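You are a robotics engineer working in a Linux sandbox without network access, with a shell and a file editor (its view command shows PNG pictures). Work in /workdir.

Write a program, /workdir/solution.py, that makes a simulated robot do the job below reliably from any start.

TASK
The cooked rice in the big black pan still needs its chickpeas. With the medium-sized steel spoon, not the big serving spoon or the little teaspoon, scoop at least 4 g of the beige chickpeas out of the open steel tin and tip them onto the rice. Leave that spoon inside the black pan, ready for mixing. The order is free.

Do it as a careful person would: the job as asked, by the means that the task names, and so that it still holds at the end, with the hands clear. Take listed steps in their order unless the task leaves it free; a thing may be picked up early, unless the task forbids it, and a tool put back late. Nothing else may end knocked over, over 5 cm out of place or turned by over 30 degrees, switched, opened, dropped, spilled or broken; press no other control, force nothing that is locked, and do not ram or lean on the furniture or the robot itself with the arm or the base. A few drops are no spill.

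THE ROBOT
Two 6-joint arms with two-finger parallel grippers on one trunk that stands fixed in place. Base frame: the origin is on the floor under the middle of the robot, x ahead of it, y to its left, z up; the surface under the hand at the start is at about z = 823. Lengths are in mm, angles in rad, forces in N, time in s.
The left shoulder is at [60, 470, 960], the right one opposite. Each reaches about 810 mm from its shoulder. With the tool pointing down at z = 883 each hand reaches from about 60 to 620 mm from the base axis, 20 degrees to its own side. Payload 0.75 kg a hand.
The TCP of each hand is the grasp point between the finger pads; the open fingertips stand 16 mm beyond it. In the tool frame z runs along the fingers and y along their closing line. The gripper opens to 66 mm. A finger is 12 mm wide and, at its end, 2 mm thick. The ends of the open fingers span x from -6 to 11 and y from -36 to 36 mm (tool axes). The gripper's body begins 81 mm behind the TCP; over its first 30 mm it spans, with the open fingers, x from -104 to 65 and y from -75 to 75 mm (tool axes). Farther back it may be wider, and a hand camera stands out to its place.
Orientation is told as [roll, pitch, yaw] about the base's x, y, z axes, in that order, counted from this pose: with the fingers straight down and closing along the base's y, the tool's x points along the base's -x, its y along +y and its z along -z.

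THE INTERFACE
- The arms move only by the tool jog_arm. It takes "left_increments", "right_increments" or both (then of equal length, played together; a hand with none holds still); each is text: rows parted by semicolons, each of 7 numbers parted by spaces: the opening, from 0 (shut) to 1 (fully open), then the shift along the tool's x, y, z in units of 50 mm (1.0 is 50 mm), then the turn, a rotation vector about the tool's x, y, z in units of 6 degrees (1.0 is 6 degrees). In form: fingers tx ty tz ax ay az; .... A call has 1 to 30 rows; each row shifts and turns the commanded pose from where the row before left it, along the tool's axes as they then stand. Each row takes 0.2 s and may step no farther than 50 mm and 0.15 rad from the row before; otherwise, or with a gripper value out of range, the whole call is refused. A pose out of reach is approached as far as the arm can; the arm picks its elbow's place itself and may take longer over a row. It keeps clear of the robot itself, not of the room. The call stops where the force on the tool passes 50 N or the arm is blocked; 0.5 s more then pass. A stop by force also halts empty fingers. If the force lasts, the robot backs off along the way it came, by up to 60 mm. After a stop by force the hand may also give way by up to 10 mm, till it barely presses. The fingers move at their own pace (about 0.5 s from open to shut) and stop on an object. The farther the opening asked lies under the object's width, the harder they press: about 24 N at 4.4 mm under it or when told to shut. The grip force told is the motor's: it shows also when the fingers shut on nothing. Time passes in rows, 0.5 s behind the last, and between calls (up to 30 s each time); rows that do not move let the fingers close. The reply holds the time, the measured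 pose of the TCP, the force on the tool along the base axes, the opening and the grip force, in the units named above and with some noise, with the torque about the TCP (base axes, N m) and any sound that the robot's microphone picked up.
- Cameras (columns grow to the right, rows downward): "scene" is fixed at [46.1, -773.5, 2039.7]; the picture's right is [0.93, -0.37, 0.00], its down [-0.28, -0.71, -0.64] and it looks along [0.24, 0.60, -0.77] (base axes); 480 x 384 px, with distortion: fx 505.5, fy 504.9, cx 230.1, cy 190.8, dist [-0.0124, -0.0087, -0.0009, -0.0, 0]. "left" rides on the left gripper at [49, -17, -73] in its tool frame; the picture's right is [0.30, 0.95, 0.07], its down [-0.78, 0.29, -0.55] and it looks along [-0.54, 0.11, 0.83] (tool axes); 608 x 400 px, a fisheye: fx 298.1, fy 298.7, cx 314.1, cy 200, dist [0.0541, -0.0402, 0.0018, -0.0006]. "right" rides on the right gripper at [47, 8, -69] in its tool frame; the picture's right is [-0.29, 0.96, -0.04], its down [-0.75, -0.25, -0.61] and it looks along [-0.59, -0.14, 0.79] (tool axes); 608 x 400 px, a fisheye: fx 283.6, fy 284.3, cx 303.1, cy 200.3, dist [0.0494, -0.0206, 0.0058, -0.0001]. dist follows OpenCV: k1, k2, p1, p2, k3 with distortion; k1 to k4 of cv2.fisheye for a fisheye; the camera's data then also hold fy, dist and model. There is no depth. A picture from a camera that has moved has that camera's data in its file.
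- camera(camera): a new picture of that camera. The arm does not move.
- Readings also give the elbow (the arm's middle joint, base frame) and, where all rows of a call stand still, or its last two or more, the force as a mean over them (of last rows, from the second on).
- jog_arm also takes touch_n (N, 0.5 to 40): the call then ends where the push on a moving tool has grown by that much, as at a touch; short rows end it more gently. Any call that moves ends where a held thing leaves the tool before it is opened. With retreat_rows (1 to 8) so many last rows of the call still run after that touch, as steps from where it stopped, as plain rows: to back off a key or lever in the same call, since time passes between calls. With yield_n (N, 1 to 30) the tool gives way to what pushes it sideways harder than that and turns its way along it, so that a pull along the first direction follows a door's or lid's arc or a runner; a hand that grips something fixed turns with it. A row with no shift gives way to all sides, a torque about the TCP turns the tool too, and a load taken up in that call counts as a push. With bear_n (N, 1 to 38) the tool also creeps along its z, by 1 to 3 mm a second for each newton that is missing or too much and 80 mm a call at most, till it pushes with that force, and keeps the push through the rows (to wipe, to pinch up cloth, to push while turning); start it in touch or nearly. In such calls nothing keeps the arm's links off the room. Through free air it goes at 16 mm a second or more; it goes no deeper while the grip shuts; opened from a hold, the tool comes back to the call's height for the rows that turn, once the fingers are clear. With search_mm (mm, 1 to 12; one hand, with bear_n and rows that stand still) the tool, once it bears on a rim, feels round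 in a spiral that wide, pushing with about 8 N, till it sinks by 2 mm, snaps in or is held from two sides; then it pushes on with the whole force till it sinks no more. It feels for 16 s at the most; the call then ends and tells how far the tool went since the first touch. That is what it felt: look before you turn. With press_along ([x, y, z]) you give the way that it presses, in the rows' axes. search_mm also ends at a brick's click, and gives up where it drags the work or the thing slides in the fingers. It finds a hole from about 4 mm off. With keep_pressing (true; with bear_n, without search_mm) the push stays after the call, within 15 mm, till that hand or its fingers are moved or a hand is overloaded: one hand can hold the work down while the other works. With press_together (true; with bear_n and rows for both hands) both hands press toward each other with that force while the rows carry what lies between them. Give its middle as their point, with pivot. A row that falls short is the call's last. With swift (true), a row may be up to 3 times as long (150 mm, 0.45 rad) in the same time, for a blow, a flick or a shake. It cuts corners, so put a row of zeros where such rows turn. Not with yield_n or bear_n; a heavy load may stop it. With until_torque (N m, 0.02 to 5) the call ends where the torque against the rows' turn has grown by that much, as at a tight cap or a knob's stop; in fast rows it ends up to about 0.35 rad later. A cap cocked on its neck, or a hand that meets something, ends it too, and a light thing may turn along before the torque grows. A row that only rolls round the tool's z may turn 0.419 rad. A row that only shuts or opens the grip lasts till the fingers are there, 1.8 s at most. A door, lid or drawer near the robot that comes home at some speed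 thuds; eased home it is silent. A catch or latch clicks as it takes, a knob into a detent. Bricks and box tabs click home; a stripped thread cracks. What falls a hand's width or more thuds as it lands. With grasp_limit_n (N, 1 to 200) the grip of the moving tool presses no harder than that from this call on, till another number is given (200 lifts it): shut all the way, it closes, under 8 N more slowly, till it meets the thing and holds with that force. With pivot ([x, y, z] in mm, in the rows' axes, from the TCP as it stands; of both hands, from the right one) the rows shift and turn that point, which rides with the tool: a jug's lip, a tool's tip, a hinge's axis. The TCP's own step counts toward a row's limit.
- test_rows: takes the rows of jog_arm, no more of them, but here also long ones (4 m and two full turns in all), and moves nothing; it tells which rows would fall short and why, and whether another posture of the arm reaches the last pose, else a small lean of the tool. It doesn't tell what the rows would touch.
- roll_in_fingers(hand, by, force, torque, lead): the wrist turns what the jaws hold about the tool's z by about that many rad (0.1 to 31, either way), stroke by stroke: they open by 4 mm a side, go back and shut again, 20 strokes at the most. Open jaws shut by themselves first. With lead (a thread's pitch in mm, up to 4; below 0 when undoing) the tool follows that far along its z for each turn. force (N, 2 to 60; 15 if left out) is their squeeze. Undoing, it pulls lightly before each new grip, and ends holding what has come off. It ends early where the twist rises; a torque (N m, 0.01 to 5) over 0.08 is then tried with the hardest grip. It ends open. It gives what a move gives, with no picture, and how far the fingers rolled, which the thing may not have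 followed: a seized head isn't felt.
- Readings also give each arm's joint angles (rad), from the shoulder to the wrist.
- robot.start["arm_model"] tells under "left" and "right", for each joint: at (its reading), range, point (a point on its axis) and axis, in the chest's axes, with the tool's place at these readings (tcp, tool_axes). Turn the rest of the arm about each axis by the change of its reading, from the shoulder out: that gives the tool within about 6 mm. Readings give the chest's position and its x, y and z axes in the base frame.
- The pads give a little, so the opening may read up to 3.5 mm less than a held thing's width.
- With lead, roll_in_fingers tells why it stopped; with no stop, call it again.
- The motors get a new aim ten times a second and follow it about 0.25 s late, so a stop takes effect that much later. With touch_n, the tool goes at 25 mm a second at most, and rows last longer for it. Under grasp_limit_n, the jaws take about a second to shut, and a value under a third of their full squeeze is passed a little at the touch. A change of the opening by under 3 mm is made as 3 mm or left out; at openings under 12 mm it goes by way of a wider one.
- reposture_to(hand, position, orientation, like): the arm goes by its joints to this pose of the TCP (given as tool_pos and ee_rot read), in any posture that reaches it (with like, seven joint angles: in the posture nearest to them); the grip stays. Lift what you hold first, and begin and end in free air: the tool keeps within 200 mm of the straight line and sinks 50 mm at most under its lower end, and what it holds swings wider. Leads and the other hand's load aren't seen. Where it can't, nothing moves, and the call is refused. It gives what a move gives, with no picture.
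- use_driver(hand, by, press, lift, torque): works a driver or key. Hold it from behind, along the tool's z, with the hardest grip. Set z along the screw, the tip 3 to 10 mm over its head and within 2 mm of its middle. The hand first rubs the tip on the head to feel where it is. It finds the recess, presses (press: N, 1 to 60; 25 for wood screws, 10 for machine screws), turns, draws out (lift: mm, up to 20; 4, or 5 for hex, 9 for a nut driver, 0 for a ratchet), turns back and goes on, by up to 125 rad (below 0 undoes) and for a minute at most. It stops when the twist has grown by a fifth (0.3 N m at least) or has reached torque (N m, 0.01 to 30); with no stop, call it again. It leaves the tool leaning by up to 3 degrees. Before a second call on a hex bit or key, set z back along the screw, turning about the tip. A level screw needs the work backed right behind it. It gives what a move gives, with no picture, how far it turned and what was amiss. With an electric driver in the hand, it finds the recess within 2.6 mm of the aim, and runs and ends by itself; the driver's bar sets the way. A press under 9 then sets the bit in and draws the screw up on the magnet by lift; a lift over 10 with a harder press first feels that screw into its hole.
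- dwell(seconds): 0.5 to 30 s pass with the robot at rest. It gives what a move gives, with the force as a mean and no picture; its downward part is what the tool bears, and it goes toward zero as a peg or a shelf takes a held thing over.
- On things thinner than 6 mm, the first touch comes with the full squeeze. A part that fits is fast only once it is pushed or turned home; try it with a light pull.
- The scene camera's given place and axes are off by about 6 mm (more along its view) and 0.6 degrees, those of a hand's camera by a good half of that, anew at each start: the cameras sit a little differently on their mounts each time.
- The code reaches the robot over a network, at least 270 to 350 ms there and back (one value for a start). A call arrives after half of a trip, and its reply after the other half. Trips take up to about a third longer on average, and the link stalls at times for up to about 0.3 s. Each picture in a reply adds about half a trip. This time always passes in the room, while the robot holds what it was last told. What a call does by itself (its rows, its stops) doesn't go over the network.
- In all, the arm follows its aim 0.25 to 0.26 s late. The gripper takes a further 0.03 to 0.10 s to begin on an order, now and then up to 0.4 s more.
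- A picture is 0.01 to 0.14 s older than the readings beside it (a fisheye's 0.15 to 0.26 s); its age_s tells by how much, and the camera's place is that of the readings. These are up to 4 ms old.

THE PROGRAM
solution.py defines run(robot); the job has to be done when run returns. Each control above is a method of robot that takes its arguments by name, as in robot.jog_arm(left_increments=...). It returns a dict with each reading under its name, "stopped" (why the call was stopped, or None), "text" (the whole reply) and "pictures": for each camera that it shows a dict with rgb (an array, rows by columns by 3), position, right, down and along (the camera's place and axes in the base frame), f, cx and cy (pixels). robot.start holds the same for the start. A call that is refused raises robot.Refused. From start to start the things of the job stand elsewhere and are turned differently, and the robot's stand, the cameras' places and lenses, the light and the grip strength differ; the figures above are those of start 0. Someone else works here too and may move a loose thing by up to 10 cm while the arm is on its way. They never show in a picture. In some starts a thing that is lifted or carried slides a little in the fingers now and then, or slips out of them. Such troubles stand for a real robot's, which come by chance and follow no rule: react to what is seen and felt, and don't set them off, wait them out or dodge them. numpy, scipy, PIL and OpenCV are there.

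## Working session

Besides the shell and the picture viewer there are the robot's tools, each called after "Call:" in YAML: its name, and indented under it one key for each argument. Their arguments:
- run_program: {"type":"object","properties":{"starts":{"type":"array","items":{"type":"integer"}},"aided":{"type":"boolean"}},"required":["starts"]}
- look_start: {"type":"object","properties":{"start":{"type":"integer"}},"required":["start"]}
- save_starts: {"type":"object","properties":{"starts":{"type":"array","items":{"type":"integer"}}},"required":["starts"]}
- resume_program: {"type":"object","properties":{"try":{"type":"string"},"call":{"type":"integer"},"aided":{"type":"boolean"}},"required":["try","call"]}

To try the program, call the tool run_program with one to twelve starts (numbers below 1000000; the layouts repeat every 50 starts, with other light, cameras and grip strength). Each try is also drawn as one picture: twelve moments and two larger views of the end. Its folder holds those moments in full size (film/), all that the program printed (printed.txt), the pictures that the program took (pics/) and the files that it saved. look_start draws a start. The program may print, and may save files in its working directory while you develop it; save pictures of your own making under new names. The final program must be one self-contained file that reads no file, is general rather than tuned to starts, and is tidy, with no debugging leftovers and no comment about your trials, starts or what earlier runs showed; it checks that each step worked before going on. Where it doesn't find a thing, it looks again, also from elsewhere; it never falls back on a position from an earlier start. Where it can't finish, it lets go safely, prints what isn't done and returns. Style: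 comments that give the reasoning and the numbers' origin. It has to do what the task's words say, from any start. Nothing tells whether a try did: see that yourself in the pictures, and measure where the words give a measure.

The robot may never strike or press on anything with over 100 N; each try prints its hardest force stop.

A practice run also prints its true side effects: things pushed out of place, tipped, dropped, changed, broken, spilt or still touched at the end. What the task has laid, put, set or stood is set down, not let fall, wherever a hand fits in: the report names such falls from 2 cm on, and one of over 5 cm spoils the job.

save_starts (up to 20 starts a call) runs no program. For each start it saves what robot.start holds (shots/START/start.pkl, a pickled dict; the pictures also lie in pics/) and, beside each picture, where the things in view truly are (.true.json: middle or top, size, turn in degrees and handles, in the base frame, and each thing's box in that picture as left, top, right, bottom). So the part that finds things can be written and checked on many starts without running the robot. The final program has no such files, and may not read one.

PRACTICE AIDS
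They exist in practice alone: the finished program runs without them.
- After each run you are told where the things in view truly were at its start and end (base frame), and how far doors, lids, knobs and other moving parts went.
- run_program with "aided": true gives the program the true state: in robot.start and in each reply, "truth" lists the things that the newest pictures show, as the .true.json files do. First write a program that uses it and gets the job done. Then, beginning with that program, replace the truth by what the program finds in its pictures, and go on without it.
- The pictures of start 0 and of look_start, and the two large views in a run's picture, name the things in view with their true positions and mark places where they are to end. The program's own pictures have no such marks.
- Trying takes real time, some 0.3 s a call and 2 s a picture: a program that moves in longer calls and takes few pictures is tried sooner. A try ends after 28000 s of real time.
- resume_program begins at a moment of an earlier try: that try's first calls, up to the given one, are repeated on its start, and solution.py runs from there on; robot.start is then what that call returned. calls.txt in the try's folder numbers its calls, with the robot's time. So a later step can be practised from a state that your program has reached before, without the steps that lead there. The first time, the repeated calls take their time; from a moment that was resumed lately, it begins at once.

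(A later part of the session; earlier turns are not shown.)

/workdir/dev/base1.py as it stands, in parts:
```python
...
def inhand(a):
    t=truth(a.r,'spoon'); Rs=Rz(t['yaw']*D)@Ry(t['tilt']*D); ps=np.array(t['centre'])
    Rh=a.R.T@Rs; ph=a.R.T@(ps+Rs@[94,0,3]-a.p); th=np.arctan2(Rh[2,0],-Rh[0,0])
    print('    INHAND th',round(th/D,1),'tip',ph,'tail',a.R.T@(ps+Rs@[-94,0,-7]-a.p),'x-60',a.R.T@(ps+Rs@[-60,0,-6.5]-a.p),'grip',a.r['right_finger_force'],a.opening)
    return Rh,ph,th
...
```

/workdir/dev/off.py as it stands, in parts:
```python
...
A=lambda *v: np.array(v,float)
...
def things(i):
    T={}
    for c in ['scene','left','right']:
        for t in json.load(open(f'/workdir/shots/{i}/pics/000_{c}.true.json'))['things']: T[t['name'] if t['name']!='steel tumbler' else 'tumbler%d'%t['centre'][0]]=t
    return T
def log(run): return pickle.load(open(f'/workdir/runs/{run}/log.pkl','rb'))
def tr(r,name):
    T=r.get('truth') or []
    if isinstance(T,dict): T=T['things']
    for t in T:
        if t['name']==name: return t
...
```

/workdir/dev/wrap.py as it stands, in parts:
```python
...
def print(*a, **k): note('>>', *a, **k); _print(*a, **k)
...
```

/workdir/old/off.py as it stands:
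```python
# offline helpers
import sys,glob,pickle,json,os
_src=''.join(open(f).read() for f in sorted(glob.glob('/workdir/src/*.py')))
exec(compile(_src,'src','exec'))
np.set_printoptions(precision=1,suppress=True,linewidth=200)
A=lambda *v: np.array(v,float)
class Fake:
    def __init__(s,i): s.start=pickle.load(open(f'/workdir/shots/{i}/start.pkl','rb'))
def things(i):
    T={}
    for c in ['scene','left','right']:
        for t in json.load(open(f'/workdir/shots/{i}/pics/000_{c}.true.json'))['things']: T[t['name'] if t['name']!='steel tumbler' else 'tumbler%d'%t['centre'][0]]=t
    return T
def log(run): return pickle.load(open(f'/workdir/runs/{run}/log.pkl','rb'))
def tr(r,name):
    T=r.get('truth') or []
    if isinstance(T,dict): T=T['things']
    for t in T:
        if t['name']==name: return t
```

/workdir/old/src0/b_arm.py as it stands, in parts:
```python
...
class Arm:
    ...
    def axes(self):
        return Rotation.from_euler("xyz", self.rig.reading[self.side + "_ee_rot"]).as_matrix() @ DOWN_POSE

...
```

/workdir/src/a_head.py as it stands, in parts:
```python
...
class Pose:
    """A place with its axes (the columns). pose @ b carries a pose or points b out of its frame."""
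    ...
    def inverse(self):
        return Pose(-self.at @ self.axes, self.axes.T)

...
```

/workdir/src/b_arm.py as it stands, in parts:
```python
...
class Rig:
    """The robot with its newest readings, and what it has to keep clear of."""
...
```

```bash
cd /workdir && cat dev/e2.py dev/e3.py dev/e4.py | cut -c1-220
```

```text
TH=35*D; GX=-36
def run(robot):
    a=Arm(robot,'right'); b=Arm(robot,'left')
    sp=truth(robot.start,'spoon'); z0=sp['foot_top_z'][0]; yaw=sp['yaw']*D
    tin=np.array(truth(robot.start,'chickpea tin')['centre']); tin[2]=z0
    ex=np.array([np.cos(yaw),np.sin(yaw),0]); g=np.array(sp['centre'])+GX*ex; g[2]=z0
    R=Rz(yaw)@Ry(-TH)@R0
    tip=np.array([3,0,16.])
    a.g=0.4
    a.go(g-R@tip+[0,0,50],R,'pre')
    a.go(g-R@tip+[0,0,12],R,'pre',step=10)
    a.go(g-R@tip+[0,0,-12],R,'touch',step=2,touch_n=8)
    a.grip(0); r=snap(robot,'right'); show(r)
    t=truth(r,'spoon'); Rs=Rz(t['yaw']*D); ps=np.array([*t['centre'][:2],z0])
    Rh=a.R.T@Rs; ph=a.R.T@(ps+Rs@[94,0,12]-a.p); print('tip in tool',ph)
    a.go(a.p+[0,0,130],R,'lift',step=20); show(a.r)
    az=46*D; e=np.array([np.cos(az),np.sin(az),0])
    def pose(u,h,al):
        R=Rz(az)@Ry(al*D)@Rh.T; return tin+u*e+[0,0,h]-R@ph,R
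    a.go(*pose(0,135,30),'over'); show(a.r)
    a.go(*pose(0,120,68),'over'); show(a.r)
    Rl=Rz(-55*D)@Ry(-20*D)@R0
    b.go(tin+[-110,150,290]-Rl@np.array([49,-17,-73.]),Rl,'left'); snap(robot,'left'); snap(robot,'right')
    for u,h,al in [(0,45,68),(3,28,68),(8,16,66),(25,15,57),(41,19,50),(43,32,45),(43,50,36),(42,75,22),(38,105,0),(30,125,-8)]:
        a.go(*pose(u,h,al),f'scoop {u,h,al}',step=5,turn=0.04); show(a.r); 
        if h in (16,19,50,125): snap(robot,'right')
        if h in (19,50,75,125): snap(robot,'left')
    save()
TH=-20*D; GX=-62
def run(robot):
    a=Arm(robot,'right'); b=Arm(robot,'left')
    tip=np.array([-6,0,16.])
    a.g=0.4
    for h in [60,30,12]:
        sp=truth(a.r,'spoon'); z0=sp['foot_top_z'][0]; yaw=sp['yaw']*D
        ex=np.array([np.cos(yaw),np.sin(yaw),0]); g=np.array(sp['centre'])+GX*ex; g[2]=z0
        R=Rz(yaw)@Ry(-TH)@R0
        a.go(g-R@tip+[0,0,h],R,'pre')
        if h==60:
            Rl=Rz(-80*D)@Ry(-50*D)@R0
            b.go([270,-130,z0+150],Rl,'left'); b.go([300,-160,z0+50],Rl,'left'); a.r=b.r
    a.go(g-R@tip+[0,0,-12],R,'touch',step=2,touch_n=8)
    a.grip(0,grasp_limit_n=2); r=snap(robot,'right'); show(r); snap(robot,'left'); inhand(a)
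    piv=np.array([-4,0,14.]); g=a.p+a.R@piv; c=g+150*ex
    for be,th in [(10,-10),(15,15),(25,30),(45,40)]:
        R=Rz(yaw)@Ry(-th*D)@R0
        a.go(c-150*np.cos(be*D)*ex+[0,0,150*np.sin(be*D)]-R@piv,R,'pivot',step=8,turn=0.07); inhand(a); snap(robot,'left')
    a.grip(0,grasp_limit_n=200); inhand(a)
    a.go(a.p+[0,0,40],R,'lift'); inhand(a); snap(robot,'left'); snap(robot,'right')
    b.go([270,-130,z0+200],Rl,'left'); b.go([270,100,z0+250],Rl,'left')
    a.go(a.p+[0,0,100],R,'lift'); inhand(a)
    save()
def run(robot):
    a=Arm(robot,'right'); b=Arm(robot,'left')
    t=truth(a.r,'chickpea tin'); z0=t['foot_top_z'][0]
    Rl=Rz(-80*D)@Ry(-50*D)@R0
    b.go([270,-130,z0+200],Rl,'left'); b.go([250,150,z0+250],Rz(-55*D)@Ry(-20*D)@R0,'left')
    a.go(a.p+[0,0,110],a.R,'lift'); Rh,ph,th=inhand(a)
    tin=np.array(truth(a.r,'chickpea tin')['centre']); tin[2]=z0
    az=46*D; e=np.array([np.cos(az),np.sin(az),0])
    def pose(u,h,al):
        R=Rz(az)@Ry(al*D)@Rh.T; return tin+u*e+[0,0,h]-R@ph,R
    a.go(*pose(0,130,60),'over'); Rh,ph,th=inhand(a)
    a.go(*pose(0,110,72),'over'); inhand(a)
    Rl=Rz(-55*D)@Ry(-5*D)@R0
    b.go(tin+[-125,180,290]-Rl@np.array([49,-17,-73.]),Rl,'left'); snap(robot,'left'); snap(robot,'right')
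    for u,h,al in [(-3,45,72),(0,28,70),(8,16,66),(25,15,57),(41,19,50),(43,32,45),(43,50,36),(42,75,22),(38,105,0),(30,125,-8)]:
        a.go(*pose(u,h,al),f'scoop {u,h,al}',step=5,turn=0.04); show(a.r); inhand(a)
        if h in (19,50,125): snap(robot,'right')
        if h in (19,50,75,125): snap(robot,'left')
    snap(robot,'scene')
    save()
```

```bash
cd /workdir && cut -c1-200 runs/005_start25/printed.txt | head -90; echo; cut -c1-200 runs/010_start25/printed.txt | head -44
```

```text
q0 t 2.2 cmd [ 436.77 -152.66 1056.28] err [-0.47 -1.34  3.92] rerr [ 0.03  0.22 -0.3 ] F [-9.6 -6.9 -2.9] op 66.1 stop None pics []
   Q [0. 0. 0. 0. 0. 0.] [ -4.  -2. -13.   3.  17.   0.]
d t 3.5 cmd [ 402.24 -137.62 1013.97] err [4.76 0.42 7.93] rerr [ 0.99 -0.9  -0.14] F [3.1 1.3 4.9] op 66.1 stop None pics []
   Q [50. 50. 50. 50. 50. 50.] [ -6.  -3. -21.   2.   2.  -6.]
d t 4.6 cmd [ 394.92 -135.25 1006.02] err [ 4.18 -0.75  7.98] rerr [ 0.86 -0.73  0.11] F [ 0.7 -0.9  3.1] op 66.1 stop None pics []
   Q [60. 60. 60. 60. 60. 60.] [ -8.  -6. -17.   3.   4.  -9.]
d t 5.7 cmd [ 387.48 -133.08  998.25] err [ 4.42 -0.72  8.75] rerr [ 0.89 -0.79  0.12] F [1.4 1.3 4.5] op 66.1 stop None pics []
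   Q [70. 70. 70. 70. 70. 70.] [ -9.  -7. -19.   3.   5. -11.]
d t 7.0 cmd [ 394.92 -135.25 1006.02] err [-1.32  0.55  0.88] rerr [0.01 0.65 0.12] F [-2.5 -1.7  0.4] op 66.1 stop None pics []
   Q [60. 60. 60. 60. 60. 60.] [-1.  3. -9. 10. 13. -2.]
d t 8.1 cmd [ 402.24 -137.62 1013.97] err [-1.94  0.32 -6.77] rerr [-0.55  1.4   0.05] F [-6.8 -6.2 -6.5] op 66.1 stop None pics []
   Q [50. 50. 50. 50. 50. 50.] [-1. 13.  1.  9.  9. -3.]
d t 9.2 cmd [ 409.43 -140.21 1022.09] err [ -2.93   0.81 -14.49] rerr [-1.13  1.88  0.18] F [ 0.8  1.  -6.2] op 66.1 stop None pics []
   Q [40. 40. 40. 40. 40. 40.] [ 4. 23. 10.  7.  5.  0.]
d t 10.4 cmd [ 416.49 -143.   1030.38] err [ -2.59   1.   -14.68] rerr [-1.2   1.88  0.19] F [ 2.2  2.6 -5.8] op 66.1 stop None pics []
   Q [30. 30. 30. 30. 30. 30.] [ 3. 26.  6.  7.  8.  0.]
d t 11.5 cmd [ 423.41 -146.01 1038.85] err [ -1.31   0.81 -16.75] rerr [-1.4   2.2   0.25] F [-0.4  1.3 -7.9] op 66.1 stop None pics []
   Q [20. 20. 20. 20. 20. 20.] [-1. 31.  5.  8.  9. -4.]
d t 12.7 cmd [ 430.17 -149.23 1047.48] err [ -1.07   1.33 -15.88] rerr [-1.03  2.16 -0.01] F [ 0.9  1.1 -6.6] op 66.1 stop None pics []
   Q [10. 10. 10. 10. 10. 10.] [-1. 29.  5. 11.  7. -1.]
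d t 13.9 cmd [ 436.77 -152.66 1056.28] err [  0.13   2.06 -16.58] rerr [-1.28  1.96  0.06] F [-0.6  0.7 -7.2] op 66.1 stop None pics []
   Q [0. 0. 0. 0. 0. 0.] [ 2. 33. -1.  5.  8. -2.]
d t 15.2 cmd [ 466.94 -172.88 1102.54] err [ -0.54   2.78 -17.94] rerr [-1.21  2.45 -0.18] F [ 0.5 -0.6 -6.3] op 66.1 stop None pics []
   Q [-50. -50. -50. -50. -50. -50.] [ 3. 31.  5.  8. 11.  5.]
d t 16.2 cmd [ 461.31 -168.43 1093.  ] err [ 3.89  0.73 -7.9 ] rerr [-0.37  0.54 -0.01] F [13.   9.5  4.1] op 66.1 stop None pics []
   Q [-40. -40. -40. -40. -40. -40.] [-6. 19. -5.  3. -2. -5.]
d t 17.4 cmd [ 455.47 -164.18 1083.6 ] err [ 3.33 -0.02 -2.1 ] rerr [ 0.18  0.18 -0.09] F [10.9  7.6  7.1] op 66.1 stop None pics []
   Q [-30. -30. -30. -30. -30. -30.] [-7.  9. -8.  6. -2. -5.]
d t 18.5 cmd [ 449.43 -160.13 1074.34] err [ 2.47 -1.07  2.96] rerr [ 0.41 -0.4  -0.15] F [3.  2.4 4.3] op 66.1 stop None pics []
   Q [-20. -20. -20. -20. -20. -20.] [-6. -1. -9.  3.  1. -4.]
d t 19.6 cmd [ 443.19 -156.29 1065.23] err [ 1.81 -2.41  7.47] rerr [ 0.82 -0.7   0.04] F [3.2 1.7 6.5] op 66.1 stop None pics []
   Q [-10. -10. -10. -10. -10. -10.] [ -8. -11.  -7.   5.   1.  -7.]
d t 20.7 cmd [ 436.77 -152.66 1056.28] err [ 2.23 -2.44  8.62] rerr [ 0.79 -0.94 -0.11] F [2.9 2.5 6.7] op 66.1 stop None pics []
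   Q [0. 0. 0. 0. 0. 0.] [ -7. -14.  -4.   2.  -2.  -7.]
   Q dwell [ -7. -14.  -3.   2.  -2.  -7.]
pre t 27.1 cmd [ 335.36 -293.03  900.83] err [ 3.14 -0.17 -2.13] rerr [ 0.03  0.62 -0.21] F [10.3  9.2 -1.5] op 33.0 stop None pics []
pre t 28.9 cmd [ 335.36 -293.03  855.83] err [3.84 1.23 7.17] rerr [ 1.04 -0.65 -0.25] F [2.3 3.1 5.6] op 33.0 stop None pics []
down t 30.6 cmd [ 335.36 -293.03  852.83] err [4.34 1.33 6.57] rerr [ 0.85 -0.69 -0.09] F [0.6 1.5 6.5] op 33.0 stop None pics []
   Q [ -9.44 -16.19  -8.62   8.65  -5.3  -18.78] tip [ 346.59 -291.84  844.65]
down t 31.8 cmd [ 335.36 -293.03  849.83] err [4.44 1.93 7.37] rerr [ 0.94 -0.69 -0.03] F [2.3 1.8 6.1] op 33.0 stop None pics []
   Q [ -9.44 -17.78  -9.02   8.97  -5.23 -20.22] tip [ 346.69 -291.21  842.45]
down t 33.0 cmd [ 335.36 -293.03  846.83] err [4.64 2.23 7.07] rerr [ 0.95 -0.64  0.09] F [1.9 1.2 6.5] op 33.0 stop None pics []
   Q [ -9.44 -16.49  -9.28   9.73  -6.42 -21.09] tip [ 346.88 -290.9   839.14]
down t 34.1 cmd [ 335.36 -293.03  843.83] err [3.34 2.03 6.57] rerr [ 0.94 -0.69 -0.03] F [2.3 2.  6.1] op 33.0 stop None pics []
   Q [ -6.44 -18.31  -6.42   5.9   -4.87 -13.37] tip [ 345.59 -291.11  835.65]
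down t 35.1 cmd [ 335.36 -293.03  840.83] err [3.24 2.33 5.67] rerr [ 0.85 -0.63 -0.27] F [-0.6 -0.1  5.7] op 33.0 stop None pics []
   Q [ -4.44 -14.25  -8.44   7.46  -0.61  -7.03] tip [ 345.47 -290.86  831.74]
down t 36.2 cmd [ 335.36 -293.03  837.83] err [3.94 2.63 6.37] rerr [ 1.03 -0.76 -0.25] F [2.5 2.5 5.7] op 33.0 stop None pics []
   Q [ -4.44 -14.31  -8.32   4.4   -1.62  -5.06] tip [ 346.21 -290.52  829.46]
down t 37.3 cmd [ 335.36 -293.03  834.83] err [4.24 3.23 8.47] rerr [ 1.11 -0.94 -0.29] F [-2.4 -0.8 11.4] op 33.3 stop None pics []
   Q [ -3.44 -20.47 -10.08  11.68   2.07 -12.43] tip [ 346.55 -289.9   828.58]
down t 38.4 cmd [ 335.36 -293.03  831.83] err [ 4.74  3.53 11.37] rerr [ 1.13 -1.34 -0.14] F [-7.7  0.2 18.1] op 33.6 stop None pics []
   Q [ -3.44 -29.74  -8.71  12.28   5.46 -18.11] tip [ 347.15 -289.58  828.53]
down t 39.5 cmd [ 335.36 -293.03  828.83] err [ 5.54  3.83 14.47] rerr [ 1.52 -1.77 -0.12] F [-12.3  -5.5  26.3] op 34.2 stop None pics []
   Q [ -1.44 -39.11  -8.21  12.16   6.55 -17.06] tip [ 348.06 -289.18  828.68]
down t 40.7 cmd [ 335.36 -293.03  825.83] err [ 5.74  4.03 17.47] rerr [ 1.71 -2.24 -0.18] F [-17.   -8.   33.1] op 34.4 stop None pics []
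   Q [  0.56 -50.58  -4.57   8.29   9.34 -13.25] tip [ 348.39 -288.93  828.74]
down t 42.3 cmd [ 335.36 -293.03  822.83] err [ 6.04  3.93 20.67] rerr [ 1.51 -2.51  0.04] F [-5.  -2.7  2.3] op 33.3 stop stopped in row 1 (right hand): the force on the tool passed its limit at 50 N
   Q [  0.56 -61.15  -3.81  20.64  14.81 -31.65] tip [ 348.75 -289.06  828.98]
down t 43.4 cmd [ 335.36 -293.03  819.83] err [ 7.94  5.13 24.07] rerr [ 2.38 -2.99 -0.25] F [-2.3 -1.2  6.3] op 33.0 stop None pics []
   Q [ -1.44 -70.82  -4.91  17.17  13.97 -22.22] tip [ 350.77 -287.68  829.44]
grip t 46.0 cmd [ 335.36 -293.03  819.83] err [ 7.54  4.93 23.77] rerr [ 2.16 -2.86 -0.19] F [-4.4 -6.8  4.1] op 9.5 stop None pics []
lift t 48.6 cmd [ 335.36 -293.03  879.83] err [ 1.04 -1.57 11.87] rerr [ 1.07 -1.57 -0.29] F [  0.   -1.9 -11.4] op 9.5 stop None pics []
{'name': 'spoon', 'centre': [387.0, -291.0, 884.0], 'size': [189.0, 39.0, 18.0], 'yaw': -4.0, 'tilt': 5, 'foot_top_z': [872.0, 895.0], 'handles': [[361.0, -289.0, 884.0]]}
t: 48.6
left_tool_pos: [271.9, 103.3, 1124.2]
left_ee_rot: [0.012, 0.007, 0.0]
left_wrist_force: [1.3, -1.9, 2.0]
left_torque: [-0.01, -0.03, 0.02]
left_opening: 66.1
left_finger_force: 0.1
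left_joint angles: [1.047, 0.283, 0.0, 0.974, 0.0, 1.899, 1.045]
left_elbow: [130.9, 348.0, 1230.9]
right_tool_pos: [336.4, -294.6, 891.7]
right_ee_rot: [0.025, -0.637, -0.072]
right_wrist_force: [0.0, -1.9, -11.4]
right_torque: [0.25, 0.0, 0.26]
right_opening: 9.5
right_finger_force: 28.0
right_joint angles: [0.85, -0.108, 0.0, 2.466, -0.993, 0.579, 1.714]
right_elbow: [78.1, -449.9, 1264.9]
right joints allow a turn about the tool's z of: [1.222, -4.712]
chest position: [-0.0, -0.1, 959.7]
chest axes: [[1.0, 0.0, 0.0], [0.0, 1.0, 0.0], [0.0, 0.0, 1.0]]
stops so far: 1, the hardest at 50 N
show t 52.2 cmd [ 340. -150. 1010.] err [-6.3 -3.9 22.1] rerr [ 2.   -2.63  0.04] F [ 0.4 -0.6  1.5] op 0.0 stop stopped in row 7 (right hand): the held thing left the tool; the commanded pose is now 
{'name': 'spoon', 'centre': [407.0, -113.0, 921.0], 'size': [189.0, 39.0, 18.0], 'yaw': 51.0, 'tilt': 44, 'foot_top_z': [848.0, 994.0], 'handles': [[395.0, -128.0, 938.0]]}
left t 56.0 cmd [ 303.41  -80.92 1013.03] err [0.19 1.22 7.97] rerr [-0.57 -0.06  0.51] F [ 1.4 -4.3  7.7] op 66.1 stop None pics []

left t 41.0 aim [ 270. -130. 1026.] err [-1.5  1.1  4.6] rerr [-0.43 -0.33 -0.08] qerr [ -2. -12.   8.   0.  -5.   2.] F [-0.5  2.3 -9.8] op 66.1
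left t 44.3 aim [ 250.  150. 1076.] err [-1.7  2.9  3.4] rerr [-1.17 -0.22 -0.41] qerr [  5. -21.  17. -10. -13.  12.] F [  6.1 -12.7   5.6] op 66.1
lift t 46.4 aim [ 348.9 -290.9 1076. ] err [-1.5 -1.5 13.7] rerr [ 1.38 -1.39  0.24] qerr [  0. -30. -11.   1.   4.  -7.] F [ 2.   1.1 -9.4] op 11.5
    INHAND th 78.6 tip [-37.39   0.02 172.11] tail [  9.47   2.68 -10.22] x-60 [ 2.28  2.17 23.01] grip 25.2 11.5
over t 49.7 aim [ 370.08 -152.91 1107.09] err [ 1.22 -1.89  7.01] rerr [ 0.03 -0.76 -0.9 ] qerr [  2.  -5. -14. -15.  10.  17.] F [-12.  -12.6 -12.3] op 11.5
    INHAND th 85.2 tip [-15.56  -5.28 177.69] tail [10.1   0.95 -8.72] x-60 [ 6.76 -0.13 25.11] grip 26.5 11.5
over t 51.0 aim [ 392.51 -126.35 1105.51] err [0.19 0.45 3.69] rerr [ 0.35 -0.1  -0.17] qerr [ -2.   1. -14.   3.   8.   3.] F [-14.6 -13.7 -12.2] op 11.5
    INHAND th 85.5 tip [-14.87  -5.25 178.01] tail [ 9.75  1.29 -8.52] x-60 [ 6.6   0.14 25.31] grip 25.8 11.5
left t 53.3 aim [ 351.57   58.55 1047.55] err [-1.87  0.55  2.15] rerr [-0.93  0.47 -0.66] qerr [  5. -14.  16. -16. -10.  15.] F [-14.7  19.4 -12.4] op 66.1
scoop (-3, 45, 72) t 58.7 aim [ 390.43 -128.51 1040.51] err [2.17 1.41 2.09] rerr [ 0.19 -0.1  -0.31] qerr [ -2.   8. -17.   0.   7.   5.] F [15.8 15.7  6.1] op 11.5
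    TRUE  ([409.0, -109.0, 961.0], 46.0, 72, [869.0, 1054.0]) ([431.0, -86.0, 876.0], -176.0, 0)
    INHAND th 85.4 tip [-15.34  -4.73 178.43] tail [ 9.65  1.3  -8.07] x-60 [ 6.43  0.24 25.77] grip 25.5 11.5
scoop (0, 28, 70) t 60.9 aim [ 388.43 -130.58 1021.46] err [1.27 0.08 2.04] rerr [-0.32  0.09  0.25] qerr [ -1.   6. -17.  -1.  16.  -4.] F [14.3 14.1  5.3] op 11.5
    TRUE  ([407.0, -111.0, 943.0], 46.0, 70, [851.0, 1035.0]) ([431.0, -86.0, 876.0], -176.0, 0)
    INHAND th 84.9 tip [-15.82  -4.32 177.8 ] tail [10.8   1.77 -8.47] x-60 [ 7.29  0.72 25.33] grip 26.2 11.5
scoop (8, 16, 66) t 63.2 aim [ 385.97 -133.12 1004.75] err [ 0.53 -0.08  2.55] rerr [ 0.01 -0.16 -0.03] qerr [-1. -3. -5. -1.  6. -1.] F [12.6 13.9  3. ] op 11.5
    TRUE  ([408.0, -109.0, 929.0], 46.0, 66, [839.0, 1019.0]) ([431.0, -86.0, 876.0], -176.0, 0)
    INHAND th 85.3 tip [-15.31  -3.94 177.99] tail [ 9.97  1.93 -8.48] x-60 [ 6.71  0.91 25.35] grip 25.9 11.5
scoop (25, 15, 57) t 65.3 aim [ 380.72 -138.56  990.3 ] err [-0.92 -1.44  0.3 ] rerr [ 0.08 -0.09 -0.15] qerr [ 1. -5.  7. -3. -2.  3.] F [12.9 11.9  2.3] op 11.5
    TRUE  ([409.0, -106.0, 918.0], 47.0, 57, [834.0, 1002.0]) ([431.0, -86.0, 876.0], -176.0, 0)
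    INHAND th 85.3 tip [-15.7   -1.81 178.59] tail [ 9.63  2.16 -7.92] x-60 [ 6.35  1.46 25.92] grip 25.7 11.5
scoop (41, 19, 50) t 67.4 aim [ 379.7  -139.61  981.28] err [-0.9  -0.59  0.32] rerr [-0.07 -0.08  0.  ] qerr [ 2. -5.  3. -2.  1.  1.] F [11.2 12.   0. ] op 11.5
    TRUE  ([411.0, -100.0, 913.0], 47.0, 52, [833.0, 994.0]) ([432.0, -84.0, 876.0], -176.0, 0)
    INHAND th 87.2 tip [-10.13   0.6  179.44] tail [ 9.07  4.21 -7.81] x-60 [ 6.9   3.58 26.12] grip 26.3 11.5
scoop (43, 32, 45) t 70.5 aim [ 373.15 -146.4   983.72] err [ 0.75 -1.    1.08] rerr [ 0.19 -0.47 -0.35] qerr [  1.  -3.   5. -19.  -8.  20.] F [12.5 10.5  0.7] op 9.8
    TRUE  ([407.0, -105.0, 918.0], 48.0, 50, [840.0, 996.0]) ([430.0, -82.0, 876.0], -174.0, 0)
    INHAND th 90.6 tip [  0.76   3.96 179.66] tail [ 8.72  3.83 -8.44] x-60 [ 8.59  3.86 25.57] grip 20.7 9.8
scoop (43, 50, 36) t 72.7 aim [ 360.57 -159.43  980.36] err [ 1.03 -1.67  3.04] rerr [ 0.1  -0.58 -0.36] qerr [  1.  -8.   3. -50.  -4.  49.] F [11.2 10.9  0.7] op 9.8
    TRUE  ([400.0, -110.0, 925.0], 48.0, 41, [856.0, 994.0]) ([430.0, -82.0, 876.0], -174.0, 0)
    INHAND th 90.6 tip [  1.19   6.9  180.32] tail [ 9.14  5.73 -7.77] x-60 [ 9.01  5.96 26.23] grip 21.0 9.8
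  STOP None ["right hand out of reach, approached as far as the arm can: row 4 (row 4: the arm can't take that pose from this posture; short by 7.0 mm and 0.017 rad)"]
scoop (42, 75, 22) t 75.7 aim [ 345.32 -175.22  967.24] err [11.48  5.92 11.56] rerr [-7.35  6.12 -1.29] qerr [    8.    -8.  -163. -2543.  -257.  2553.] F [10.3 10.7 -0.4] op 9.8
    TRUE  ([399.0, -115.0, 926.0], 47.0, 36, [864.0, 989.0]) ([430.0, -82.0, 876.0], -174.0, 0)
    INHAND th 89.6 tip [ -1.97   8.15 180.36] tail [ 9.36  6.31 -7.56] x-60 [ 8.62  6.68 26.44] grip 20.8 9.8
  STOP None ["right hand out of reach, approached as far as the arm can: row 1 (row 1: the arm can't take that pose from this posture; short by 4.0 mm and 0.0 rad)"]
scoop (38, 105, 0) t 77.4 aim [ 333.69 -187.27  930.35] err [21.31 14.47 44.15] rerr [-23.05  21.34  -1.91] qerr [   14.  -381.  -342. -2607. -1234. -3641.] F [10.5  9.3 -0.5] op 9.8
    TRUE  ([400.0, -117.0, 926.0], 47.0, 32, [869.0, 984.0]) ([430.0, -83.0, 876.0], -174.0, 0)
    INHAND th 85.7 tip [-13.37   8.48 179.71] tail [10.66  5.27 -6.99] x-60 [ 7.61  5.88 26.88] grip 20.4 9.8
  STOP stopped in row 3 (right hand): the held thing left the tool; the commanded pose is now the measured one []
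scoop (30, 125, -8) t 79.3 aim [ 329.4  -191.71  925.52] err [21.8  10.71 38.78] rerr [-29.24  26.95  -2.81] qerr [   15.  -554.  -306. -2611. -1583. -3628.] F [ 0.  -0.3 -1.2] op 0.0
    TRUE  ([397.0, -122.0, 926.0], 49.0, 23, [881.0, 972.0]) ([430.0, -83.0, 876.0], -174.0, 0)
    INHAND th 76.3 tip [-39.1   15.01 172.68] tail [15.18  3.77 -7.24] x-60 [ 6.63  5.83 25.61] grip 21.8 0.0
```

```bash
cd /workdir && cat > dev/inhand.py <<'EOF'
# inhand.py run... : spoon's handle point in the right hand, frame shift removed, with gravity in tool axes
exec(open('/workdir/dev/off.py').read())
import re
for run in sys.argv[1:]:
    L=log(run); rig=Rig(type('F',(),dict(start=L[0]['r'])))
    for e in L:
        for k,v in e.get('cal',{}).items(): a=getattr(rig,k); a.offset,a.mount,a.stand=v[0],v[1],Pose(*v[2:])
    line=[l for l in open(f'/workdir/runs/{run}/trace.txt') if l.startswith('counter')][0]
    v=[float(x) for x in re.findall(r'-?\d+\.?\d*',line)]
    T=things(int(run.split('start')[1])%50)
    d=(A(*v[1:3])-T['chickpea tin']['centre'][:2]+A(*v[4:6])-T['black cooking pan']['centre'][:2])/2
    d=A(*d,v[0]-T['chickpea tin']['foot_top_z'][0]); print(run,'shift',d)
    for e in L:
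        t=tr(e['r'],'spoon')
        if e['kind']!='jog_arm' or not t or not t.get('handles') or e['r']['right_opening']>3 or e['side']!='right' and 'let_go' not in e['tag']: continue
        rig.reading=e['r']; P=rig.right.pose
        print(f"#{e['n']} t{e['r']['t']:.0f} {e['tag'][-22:]:22} op{e['r']['right_opening']} f{e['r']['right_finger_force']:.0f} c{P.inverse@(d+t['centre'])} h{P.inverse@(d+t['handles'][0])} g{-10*P.axes[2]}")
EOF
OMP_NUM_THREADS=1 python dev/inhand.py 016_start1 016_start10 016_start25 | sed 's/  */ /g'
```

```text
016_start1 shift [-7. 5. 2.]
#75 t174 asp/shut_on_spoon/grip op1.9 f33 c[ 4.5 2.4 55.8] h[ 4.9 -1. 29.5] g[4.8 0.5 8.8]
#76 t175 regrasp/let_go/grip op1.7 f33 c[ 5. 3.1 55.2] h[ 4.5 -1.3 29.5] g[4.8 0.5 8.8]
#77 t177 regrasp/let_go/move op1.7 f33 c[ 9.4 2.4 54.9] h[ 6.8 -0.8 29.2] g[4.8 0.4 8.8]
#79 t188 work/scoop/swing op1.7 f33 c[13.2 5. 54.1] h[ 7.8 0.3 29.3] g[0.2 7.1 7.1]
#80 t190 work/scoop/move op1.7 f33 c[12.8 4.4 54.9] h[ 7.6 -0.1 28.9] g[-0. 5.6 8.3]
#82 t194 work/scoop/move op1.7 f33 c[ 4.8 4.8 55.9] h[ 4.1 0.7 29.6] g[0. 3.7 9.3]
#83 t198 work/scoop/move op1.7 f33 c[ 3.9 5.5 55.5] h[ 3.8 0.7 29.5] g[0. 6.9 7.2]
#85 t203 work/scoop/move op1.7 f33 c[ 3.7 3.8 55.5] h[ 3.9 -0.8 29.3] g[-0.1 9.9 1.7]
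#86 t208 work/scoop/move op1.7 f33 c[ 4.2 2.9 56.1] h[ 3.7 -0.8 29.4] g[-0. 9.8 -2.1]
#88 t214 work/pour/move op1.4 f33 c[17.8 2.4 62.3] h[15.3 -1.1 36.5] g[-0. 9.8 -2.1]
#89 t220 work/pour/move op1.4 f33 c[14.6 2.8 60.5] h[12.6 -1.1 35.1] g[6.8 4.4 5.9]
#90 t223 work/pour/move op1.4 f33 c[17.7 1. 60.9] h[14.1 -2.7 35.1] g[0. 9.3 3.7]
#92 t228 work/swing op0.0 f23 c[23.2 1.5 59.2] h[21. -0.7 32.7] g[0.1 8.2 5.7]
#96 t238 work/scoop/swing op0.0 f23 c[24.8 1.5 59.7] h[22.1 -1.7 33.5] g[0.1 7. 7.2]
#97 t239 work/scoop/move op0.0 f24 c[24.7 0.6 60. ] h[22. -1.6 33.8] g[0.1 5.6 8.3]
#99 t243 work/scoop/move op0.0 f23 c[18.7 -1.9 60.9] h[17.3 -3.8 34.7] g[0.1 3.7 9.3]
#100 t247 work/scoop/move op0.0 f23 c[14.8 3.6 51.4] h[17.1 2.7 25.2] g[0. 5.7 8.2]
016_start10 shift [-2.5 0.5 0. ]
#74 t170 asp/shut_on_spoon/grip op2.0 f25 c[ 1.7 1.8 49.9] h[ 1.9 -1. 23.6] g[4.8 0.6 8.7]
#75 t171 regrasp/let_go/grip op2.0 f24 c[ 2.1 2.7 49.9] h[ 2.4 -1. 23.7] g[4.8 0.5 8.7]
#76 t173 regrasp/let_go/move op2.0 f25 c[ 3.3 3.5 50. ] h[ 3.6 -0. 23.8] g[4.8 0.5 8.8]
#78 t184 work/scoop/swing op2.0 f25 c[ 4.3 3.7 49.7] h[ 3.3 0.1 23.8] g[0. 7. 7.2]
#79 t185 work/scoop/move op1.8 f25 c[ 4.1 3.2 50.3] h[ 3.3 0.4 24.4] g[-0. 5.6 8.3]
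#81 t189 work/scoop/move op2.0 f25 c[ 4.9 3.1 50.3] h[ 4.1 -0.6 24.8] g[-0.1 3.7 9.3]
#82 t194 work/scoop/move op2.0 f25 c[ 3.8 4. 49.9] h[ 3.1 -0.8 24. ] g[-0. 6.9 7.2]
#84 t199 work/scoop/move op2.0 f25 c[ 3.4 3.8 49.8] h[ 2.8 -0.9 24.6] g[-0.1 9.9 1.7]
#85 t203 work/scoop/move op2.0 f26 c[ 3.6 3.4 51.4] h[ 3.1 -0.4 24.4] g[-0.1 9.8 -2.1]
#87 t209 work/pour/move op2.0 f25 c[ 3.7 3.7 51.3] h[ 3.1 -0.8 25.4] g[-0.1 9.8 -2.1]
#88 t215 work/pour/move op2.0 f25 c[ 8.3 3.7 50.5] h[ 8.5 -1.1 24.9] g[6.8 4.4 5.9]
#89 t218 work/pour/move op1.8 f25 c[ 9.2 2.9 50. ] h[10. -0.6 23.5] g[-0.1 9.3 3.7]
#91 t223 work/swing op1.8 f25 c[ 8.9 3.6 49. ] h[ 9.7 -0.4 23.3] g[0.2 8.2 5.7]
#95 t232 work/scoop/swing op1.8 f25 c[ 8.9 4.2 49.4] h[10.1 -0.3 23.1] g[0. 7. 7.2]
#96 t234 work/scoop/move op1.8 f25 c[ 8.6 4.6 49.7] h[ 9.1 0.6 23.3] g[-0. 5.7 8.2]
#98 t238 work/scoop/move op1.8 f25 c[ 8.7 3.9 49.4] h[ 9.7 0.4 22.8] g[-0. 3.7 9.3]
#99 t242 work/scoop/move op1.8 f25 c[ 9.5 4.2 49.5] h[ 9.9 0.4 24. ] g[-0.1 6.9 7.2]
#101 t247 work/scoop/move op1.8 f25 c[ 8.8 2.9 49.6] h[10. -0.6 23.9] g[-0. 9.8 1.7]
#102 t252 work/scoop/move op2.0 f25 c[ 9.3 3.8 50.5] h[10. -0.9 24.3] g[-0.1 9.8 -2.1]
#104 t257 work/pour/move op2.0 f25 c[10.2 3.7 50.8] h[10.2 -0.7 24.2] g[-0.1 9.8 -2. ]
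#105 t263 work/pour/move op1.7 f24 c[ 9.7 3.3 49.8] h[11.5 -0.7 23.5] g[6.8 4.4 5.9]
#106 t267 work/pour/move op1.7 f25 c[10.4 2.9 49.2] h[11.3 -2. 23.7] g[-0.1 9.3 3.7]
#108 t271 work/swing op1.7 f25 c[10.5 4. 49.1] h[11.5 0.1 23.3] g[0.1 8.2 5.8]
#112 t281 work/lay_spoon/swing op0.0 f18 c[128.2 176.1 117.1] h[149.4 174.2 101. ] g[4.8 6.3 6.1]
016_start25 shift [ 3.5 -4.5 0. ]
#70 t172 asp/shut_on_spoon/grip op1.7 f28 c[ 3.2 1.3 63.6] h[ 2.6 -1.6 37.8] g[4.8 0.7 8.7]
#71 t173 regrasp/let_go/grip op1.4 f28 c[ 4.7 4.6 63.5] h[ 4.2 0.8 37.7] g[4.8 0.7 8.7]
#72 t175 regrasp/let_go/move op1.7 f28 c[10.1 3.9 63.2] h[ 6.1 0.2 37.1] g[4.8 0.6 8.8]
#74 t186 work/scoop/swing op1.4 f28 c[12.1 4.1 65. ] h[ 8.5 0.6 39. ] g[0. 7. 7.1]
#75 t188 work/scoop/move op1.4 f28 c[10.9 4.3 64.9] h[ 7.7 1.1 39.4] g[-0.1 5.6 8.3]
#77 t192 work/scoop/move op1.4 f28 c[ 8.7 4.4 66.1] h[ 6.7 -0.2 39.9] g[-0. 3.7 9.3]
#78 t197 work/scoop/move op1.4 f28 c[ 9.4 4.2 65.6] h[ 7.7 0.8 39.7] g[0. 6.9 7.2]
#80 t202 work/scoop/move op1.4 f29 c[ 8.7 4.2 65.2] h[ 6.9 0.7 39.2] g[-0. 9.8 1.8]
#81 t207 work/scoop/move op1.7 f28 c[ 9.3 5.2 65.3] h[ 8.1 0.5 39.5] g[-0. 9.8 -2.2]
#83 t212 work/pour/move op1.7 f29 c[13.5 4.2 64.5] h[10.2 0. 39.5] g[-0. 9.8 -2. ]
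#84 t218 work/pour/move op1.4 f28 c[14.8 4.5 65.2] h[11.6 1.4 38.9] g[6.8 4.3 5.9]
#85 t222 work/pour/move op1.4 f28 c[22. 4.4 66.2] h[16. 0.6 40. ] g[-0.1 9.3 3.6]
#87 t226 work/swing op1.4 f28 c[24.1 2.5 68.5] h[17.7 -1. 42.3] g[0.2 8.2 5.7]
#91 t237 work/scoop/swing op1.4 f28 c[23.2 3.3 67.7] h[17.1 0. 41.6] g[0.1 7. 7.2]
#92 t239 work/scoop/move op1.4 f28 c[23.5 4.4 68.1] h[17.2 0.8 42.6] g[-0. 5.7 8.2]
#94 t243 work/scoop/move op1.4 f28 c[32.1 1.8 65.3] h[22. -0.6 40.5] g[0. 3.7 9.3]
#95 t247 work/scoop/move op1.4 f28 c[30.8 2.4 65.2] h[21.3 -0.8 40.6] g[-0.1 6.9 7.2]
#97 t252 work/scoop/move op1.4 f27 c[32.5 2.1 64.8] h[22.6 -0.6 39.9] g[-0. 9.9 1.7]
#98 t257 work/scoop/move op1.1 f28 c[34.4 3.9 63.9] h[25.4 0.5 39.6] g[-0.1 9.8 -2.1]
#100 t263 work/pour/move op1.1 f28 c[34.1 3.4 62.8] h[25.2 -0.1 38.3] g[-0. 9.8 -2.2]
#101 t269 work/pour/move op0.0 f26 c[37.6 -1.1 62.3] h[27.8 -2.9 37.7] g[6.9 4.3 5.9]
#102 t273 work/pour/move op0.0 f27 c[35.3 0.1 62.6] h[26.9 -1.9 37.6] g[-0. 9.3 3.7]
#104 t277 work/swing op0.0 f27 c[36.9 -1.1 63.9] h[28.3 -2.9 38.9] g[0.2 8.2 5.7]
#108 t290 work/lay_spoon/swing op0.0 f26 c[37.2 -2.5 63.2] h[28.2 -4.2 38.4] g[ 6. -4.5 6.6]
#109 t296 work/lay_spoon/swing op0.0 f27 c[37.2 -3.2 62. ] h[27.8 -4.4 37.5] g[-8.2 -2.9 4.9]
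#110 t301 work/lay_spoon/swing op0.0 f26 c[34.9 -1.3 63.6] h[25.9 -2.6 39.3] g[-0. 9.9 1.1]
```

```bash
cd /workdir && cat > dev/fr.py <<'EOF'
# fr.py run side [from to]: per call: joint travel, reading minus aim, reading minus goal (mrad)
exec(open('/workdir/dev/off.py').read())
run,side=sys.argv[1:3]; lo,hi=(int(v) for v in (sys.argv[3:5] or (0,9999)))
L=log(run); rig=Rig(type('F',(),dict(start=L[0]['r']))); a=getattr(rig,side); old=a.read_joints; olda=old
f=lambda v:' '.join(f'{1000*x:5.0f}' for x in v)
g=lambda v:' '.join(f'{1000*x:3.0f}' for x in v)
for e in L:
    if e['kind']!='jog_arm' or e['side']!=side: continue
    rig.reading=e['r']; q=a.read_joints; off=e['cal'][side][0]
    if lo<=e['n']<=hi: print(f"{e['n']:3} {e['tag'][-12:]:12} d{f(q-old)} | lag{g(q-e['aim'])} | "+(f"err{g(q+off-e['goal'])}" if 'goal' in e else ''),'|',''.join('0+-'[w] for w in e['way']),f'{q[1]:.2f} {q[2]:.2f}')
    old=q
EOF
OMP_NUM_THREADS=1 python dev/fr.py 016_start21 left; OMP_NUM_THREADS=1 python dev/fr.py 016_start21 right 40 110
```

```text
  2 y/park/swing d 1112 -1243  1523   -19  -310  1104 | lag 31  10  -6 -19   7  23 | err 37 -18   4 -19  -2  31 | +-+0-+ -0.62 1.91
  3 survey/swing d-1418  -168   526  1037  -775 -2448 | lag-15  -3  -1   5  20 -12 | err-17 -18   6   2  12 -12 | --++-- -0.78 2.44
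  5 survey/swing d  747   981  -580 -2976  -430  3510 | lag -2 -19  21  -4   6   2 | err-10  -5  11 -12 -10  -4 | ++---+ 0.20 1.85
  7 survey/swing d -169  -263   119   539    82  -461 | lag -0  16  -3  -8  -5   3 | err  9  14  -0 -12  -4  11 | --+++- -0.07 1.97
  9 survey/swing d -408   459 -1148  1484  1046 -3051 | lag  0 -17  14   1  -2   1 | err  3   0  -4   6   2   1 | -+-++- 0.39 0.83
 11 survey/swing d  244   -86   322    28  -929  1766 | lag -2  25  -3  -2   5  -3 | err -3  13   0  -2  -4  -6 | +-++-+ 0.31 1.15
 13 survey/swing d -325   100   196   961   119  1856 | lag  3 -16   1   3  -1 -15 | err  3   2   3   5   1 -14 | -+++++ 0.41 1.34
 15 survey/swing d  269     8  -515 -1051   951 -2219 | lag -5 -13  20   2 -11   4 | err -4   3   5   3  -9   3 | ++--+- 0.41 0.83
 17 survey/swing d  335    49   -98   -12    44   330 | lag  3 -21  24  -7 -11  -2 | err  7  -7   5  -9  -4   9 | ++--++ 0.46 0.73
 19 survey/swing d  236  -368   480    -8  -117   234 | lag 13  13   5 -15  -2   7 | err 12  -8   5 -17  -8  12 | +-++-+ 0.10 1.21
 21 y/park/swing d  485  -703   691     3    16   483 | lag 42   6   1 -24  -5  35 | err 33  -9  -3 -14   5  31 | +-++++ -0.61 1.90
 44 /watch/swing d -761  1335 -1364    42    19   -97 | lag  6 -27  38 -12 -13   3 | err  4  -8  16   8  -7   0 | -+-++- 0.73 0.54
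 46 k/park/swing d  737 -1334  1364   -26   -37    35 | lag 43   3  -1 -21   5  38 | err 20  -6  -3 -17   5  35 | +-+--- -0.61 1.90
 57 egrasp/swing d -775  1262  -631 -2063 -1183  3002 | lag  2 -19  19   1   5  -3 | err -2   6 -14  17   2 -20 | -+---+ 0.66 1.27
 59 regrasp/move d  -61   262  -480   260  -147  -329 | lag  5  -9  10  -0   6   0 | err  2  11 -14  14   1 -17 | -+-+-- 0.92 0.79
 60 regrasp/move d    0     2    14    -5     0    11 | lag  6  18   0   5   6  -2 | err  2  13   0   9   1  -6 | --+--+ 0.92 0.81
 61 regrasp/move d   -2     0     3   -20     0    17 | lag  5  27   3  -9   6  11 | err -0  13   3 -11   1  11 | --+--+ 0.92 0.81
 62 regrasp/move d    0    -2   -12    16    -3   -17 | lag  5  34   5   0   4  -0 | err -0  11  -9   5  -2  -6 | ---+-- 0.92 0.80
 63 n_spoon/grip d    2    -2     0    -9    -2     9 | lag  7  32   5  -9   2   9 |  | ---+-- 0.92 0.80
 74 /let_go/grip d    0     0     2     0     3     0 | lag  7  32   7  -9   5   9 |  | ---+-- 0.92 0.80
 75 /let_go/move d   24  -256   478  -261   152   324 | lag -3  33  -4  -1  -7  -4 | err-40   2  -6   5   5 -12 | +-+-++ 0.66 1.28
 76 p/park/swing d  813 -1292   637  2070  1177 -3007 | lag 43  -0   7 -30  -7  46 | err 21 -32   8 -29   2  45 | +-+++- -0.63 1.91
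 91 /watch/swing d -743  1355 -1361    40    38   -59 | lag  4 -26  38  -5 -16   2 | err -1 -13  30  10  -9 -14 | -+-++- 0.72 0.55
 93 k/park/swing d  726 -1346  1356   -30   -42    50 | lag 40  -5   8 -21   2  35 | err  4 -23   3 -19  -2  36 | +-+--+ -0.62 1.91
108 /watch/swing d -723  1347 -1363    17    47   -40 | lag  7 -34  45 -11 -17   2 | err  2 -12  23  -3  -4  -4 | -+-++- 0.72 0.55
110 k/park/swing d  716 -1328  1357   -12   -42    19 | lag 36  -0   4 -24   5  28 | err -3  -4  -3 -14   3  15 | +-++-+ -0.60 1.90
114 _spoon/swing d -684  1004  -911  -321  -384   828 | lag  6 -23  27  -5  -2   0 | err  0   7  -9  10  -7 -23 | -+---+ 0.40 0.99
116 y_spoon/move d  -46    45   117     0  -155    22 | lag  2 -22   9  -1  -4  -4 | err -4   3   4   8  -4 -14 | -++--+ 0.45 1.11
117 y_spoon/move d  -19     0   -12    -3    16     7 | lag 14   4  22   2  -4  -7 | err-23   3  -8   5  12  -7 | +---++ 0.45 1.10
118 y_spoon/move d    0     0    12    -7   -16    16 | lag  0   6  12  -2  -7   5 | err-23   3   4  -2  -4   9 | +-+--+ 0.45 1.11
119 y_spoon/move d   13     0   -12    -4    11    -3 | lag -1   9  16  -6  -1   9 | err-10   3  -8  -6   7   6 | +---+- 0.45 1.10
120 n_spoon/grip d    6     0     0     2    -2    -7 | lag  5   9  16  -4  -3   2 |  | +---+- 0.45 1.10
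124 y_spoon/move d    0   389  -531   359   436   -46 | lag -0 -19  24  -9 -11  -5 | err -1   4   6  11  -8  -7 | ++-+++ 0.83 0.56
125 y_spoon/move d    0    -7   268   -10  -251     5 | lag -1  -0  -4  -3   0  -5 | err -2  20 -15   1   6  -2 | +++--+ 0.83 0.83
126 y_spoon/move d    0    -1    15    -4    -5     0 | lag -2  27   0  -7  -0  -7 | err -2  19   0  -3   1  -2 | +-+--+ 0.83 0.85
127 y_spoon/move d    0    -4     2     2     3    11 | lag -3  36   2 -14   3   3 | err -2  15   2  -1   4   9 | +-++-+ 0.82 0.85
128 y_spoon/move d    0   -12    -2     4    -5   -11 | lag -4  35   0 -10   1   6 | err -2   3   0   3  -1  -2 | +-++-- 0.81 0.85
130 y_spoon/move d    4     0    42     1   -49    -3 | lag -1 -11  10  -9  -8   3 | err  2  -5  10   4 -10  -5 | ++++-- 0.81 0.89
132 /let_go/grip d    0     0     0     2     0     0 | lag -1 -11  10  -7  -8   3 |  | ++++-- 0.81 0.89
133 /let_go/move d    2   -16  -277    -2   277    -2 | lag  1 -28  40 -13 -20   1 | err  3 -22  18  -2 -12  -3 | ++-++- 0.79 0.61
134 /watch/swing d   10  -349   260    -8    25  -829 | lag  4  15  15 -10 -10   6 | err  5 -19  15  -4   7   4 | +-+-+- 0.45 0.87
 40 survey/swing d -396  -321   446     2  -131  -394 | lag -5  30 -15  11   9  -3 | err -8  12 -17  14   1  -8 | --+--- 0.13 1.18
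 42 survey/swing d  497  -416   454   -17   -54   501 | lag -2  10  -7   4   2  -4 | err -2 -16   3  -3  -7   2 | +-+--+ -0.29 1.63
 47 ick_up/swing d -243   152   365    24  -492 -3252 | lag  3 -11  -5   1   1   6 | err  6  -9   3   1  -3   7 | -+++-- -0.14 2.00
 48 pick_up/move d   -5   121   155     0  -274   -12 | lag  2 -13 -10   1   4  -1 | err  1  -4  -5   0   2  -5 | -+++-- -0.02 2.15
 50 pick_up/move d    0   111    77     2  -176     3 | lag  4 -13  -8   3   9  -9 | err  2  -1   1   2   6  -4 | -+++-+ 0.09 2.23
 51 pick_up/move d    0     0     2    -2    -7     4 | lag  5 -13  -6   1   6  -8 | err  2  -1   3   0  -1  -0 | -+++-+ 0.09 2.23
 53 n_spoon/grip d   -2     0     0     0     0     1 | lag  3 -13  -6   1   6  -7 |  | -+++-+ 0.09 2.23
 54 pick_up/move d   -3  -225  -227     2   455     4 | lag -0  17   4   3  -1  -3 | err -3   2   6   3  -5   5 | ---+++ -0.13 2.00
 56 egrasp/swing d -347   904  -883  1558   318  -407 | lag  2   2  -7  -3  -0  11 | err  1  15  -8  -4  -1  11 | -+-++- 0.77 1.12
 64 /let_go/grip d    0     2    -2     4     1    -7 | lag  2   4  -9   1   1   4 |  | -+-++- 0.78 1.12
 65 /let_go/move d -164    38   -66   -42   156    35 | lag  3  -0  -2  11  -3   3 | err  2   2   2   6  -3   7 | -+--++ 0.81 1.05
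 67 egrasp/swing d  623  -965   677 -2054  -889  3388 | lag -7  21 -13  17   7 -17 | err -6   5  -6   8   1 -18 | +-+--+ -0.15 1.73
 68 regrasp/move d  235   149  -168  -145   147   237 | lag -4  -5  -2  10   1 -15 | err  1  -4   1  -4   3  -3 | ++--++ -0.00 1.56
 69 regrasp/move d -103   150   -28    -4  -157     6 | lag -1 -10   0   9   9 -12 | err -4  -6   2  -2   2   2 | -+---+ 0.15 1.53
 70 regrasp/move d    0     7    -3     4    -2     0 | lag -8  -7  -1  13   9 -12 | err -4   1  -1   2   0   2 | ++---+ 0.15 1.53
 71 regrasp/move d    6     1    -2     0     0     0 | lag -5  -6  -3  14   9 -12 | err  2   2  -3   2   0   2 | ++---+ 0.15 1.53
 73 n_spoon/grip d   -4     0     0    -7    -2     1 | lag -9  -6  -3   7   7 -11 |  | ++---+ 0.15 1.53
 77 /scoop/swing d  318  -560   520    15   212 -1380 | lag -5   8  -4   1  -6   1 | err  1 -11   7   2  -6  -6 | +-+++- -0.41 2.05
 78 k/scoop/move d -138   110  -131   222    52  -227 | lag  3 -15  10  -4  -5   1 | err  3  -8  13  -4  -1  -3 | -+-++- -0.29 1.92
 80 k/scoop/move d -136   194   -45   185   -37  -152 | lag -3  -5 -14   4  14  -4 | err  2   8  -8 -10   5   9 | +++--+ -0.10 1.87
 81 k/scoop/move d  155   -58   426  -708  -439   761 | lag -7 -10  -4  -3   2  -0 | err -3  -2   8  -9 -11   6 | +++--+ -0.16 2.30
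 83 k/scoop/move d  353   246   342  -941   612  1267 | lag-12 -19 -10   2 -12 -19 | err -9 -12   2  -5  -7 -13 | +++-++ 0.09 2.64
 84 k/scoop/move d  195   143    51    47   487   176 | lag-15  11  -4 -17  -4  -1 | err -5  -1   7 -15   6  -2 | +-+++- 0.23 2.69
 86 rk/pour/move d -333   177  -714  -555  -553  -274 | lag -0  -3   4   3   3  -6 | err -2  13  -2  -1  -9  -6 | -+---- 0.41 1.98
 87 rk/pour/move d  -47   -56  -400  1435  -512  -305 | lag -4  -3   4   5  -4 -17 | err  9   3  -0  18   2  -2 | ++-+++ 0.35 1.58
 88 rk/pour/move d   22  -145   190  -503   -59  -606 | lag  1  31 -12   3   8  -2 | err  1  21  -6   1   2   2 | --+--- 0.21 1.77
 90 work/swing   d -274  -956   650   869    61  -946 | lag  0   9  -4  -5  -3   5 | err -1 -16   5  -5   2   7 | --+++- -0.75 2.42
 94 /scoop/swing d  208   342  -367   -56   395   327 | lag -1 -18  14   1  -2  -2 | err  6 -14   9  -3   1  15 | ++--++ -0.41 2.05
 95 k/scoop/move d -145   125  -150   231    48  -246 | lag  2 -10   7  -3  -0   2 | err  1   4  -4   0   2  -1 | -+-++- -0.28 1.90
 97 k/scoop/move d -143   177   -23   199   -45  -173 | lag -9  -9  -9  10   8 -17 | err -7   3  -3   8   0 -10 | +++--+ -0.11 1.88
 98 k/scoop/move d  166   -51   414  -726  -429   785 | lag -8 -10  -7  -2   2  -2 | err -1  -0   1  -9  -6  11 | +++--+ -0.16 2.29
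100 k/scoop/move d  354   255   345  -948   611  1279 | lag-13 -12 -10  -4  -6 -11 | err -6  -3  -2 -11  -5   2 | +++-++ 0.10 2.63
101 k/scoop/move d  189   131    53    50   478   158 | lag-20  12  -5 -22  -4  -1 | err -8  -2   5 -19   1  -3 | +-+++- 0.23 2.69
103 rk/pour/move d -332   169  -712  -555  -546  -269 | lag -3  -7   6  -5   1  -2 | err -4   4  -2  -5  -7  -2 | -+---- 0.40 1.98
104 rk/pour/move d  -42   -44  -409  1444  -508  -309 | lag -5  -2  -3   6   4 -14 | err 12   6  -9  23   8  -2 | ++-+++ 0.35 1.57
105 rk/pour/move d   19  -150   201  -506   -67  -601 | lag -1  31 -10  -1   3   5 | err  1  19  -4   3  -0   7 | --+--- 0.20 1.77
107 work/swing   d -277  -956   653   869    47  -958 | lag -5   7   2  -6 -13   4 | err -4 -18  10  -3 -14   0 | --+++- -0.75 2.42
```

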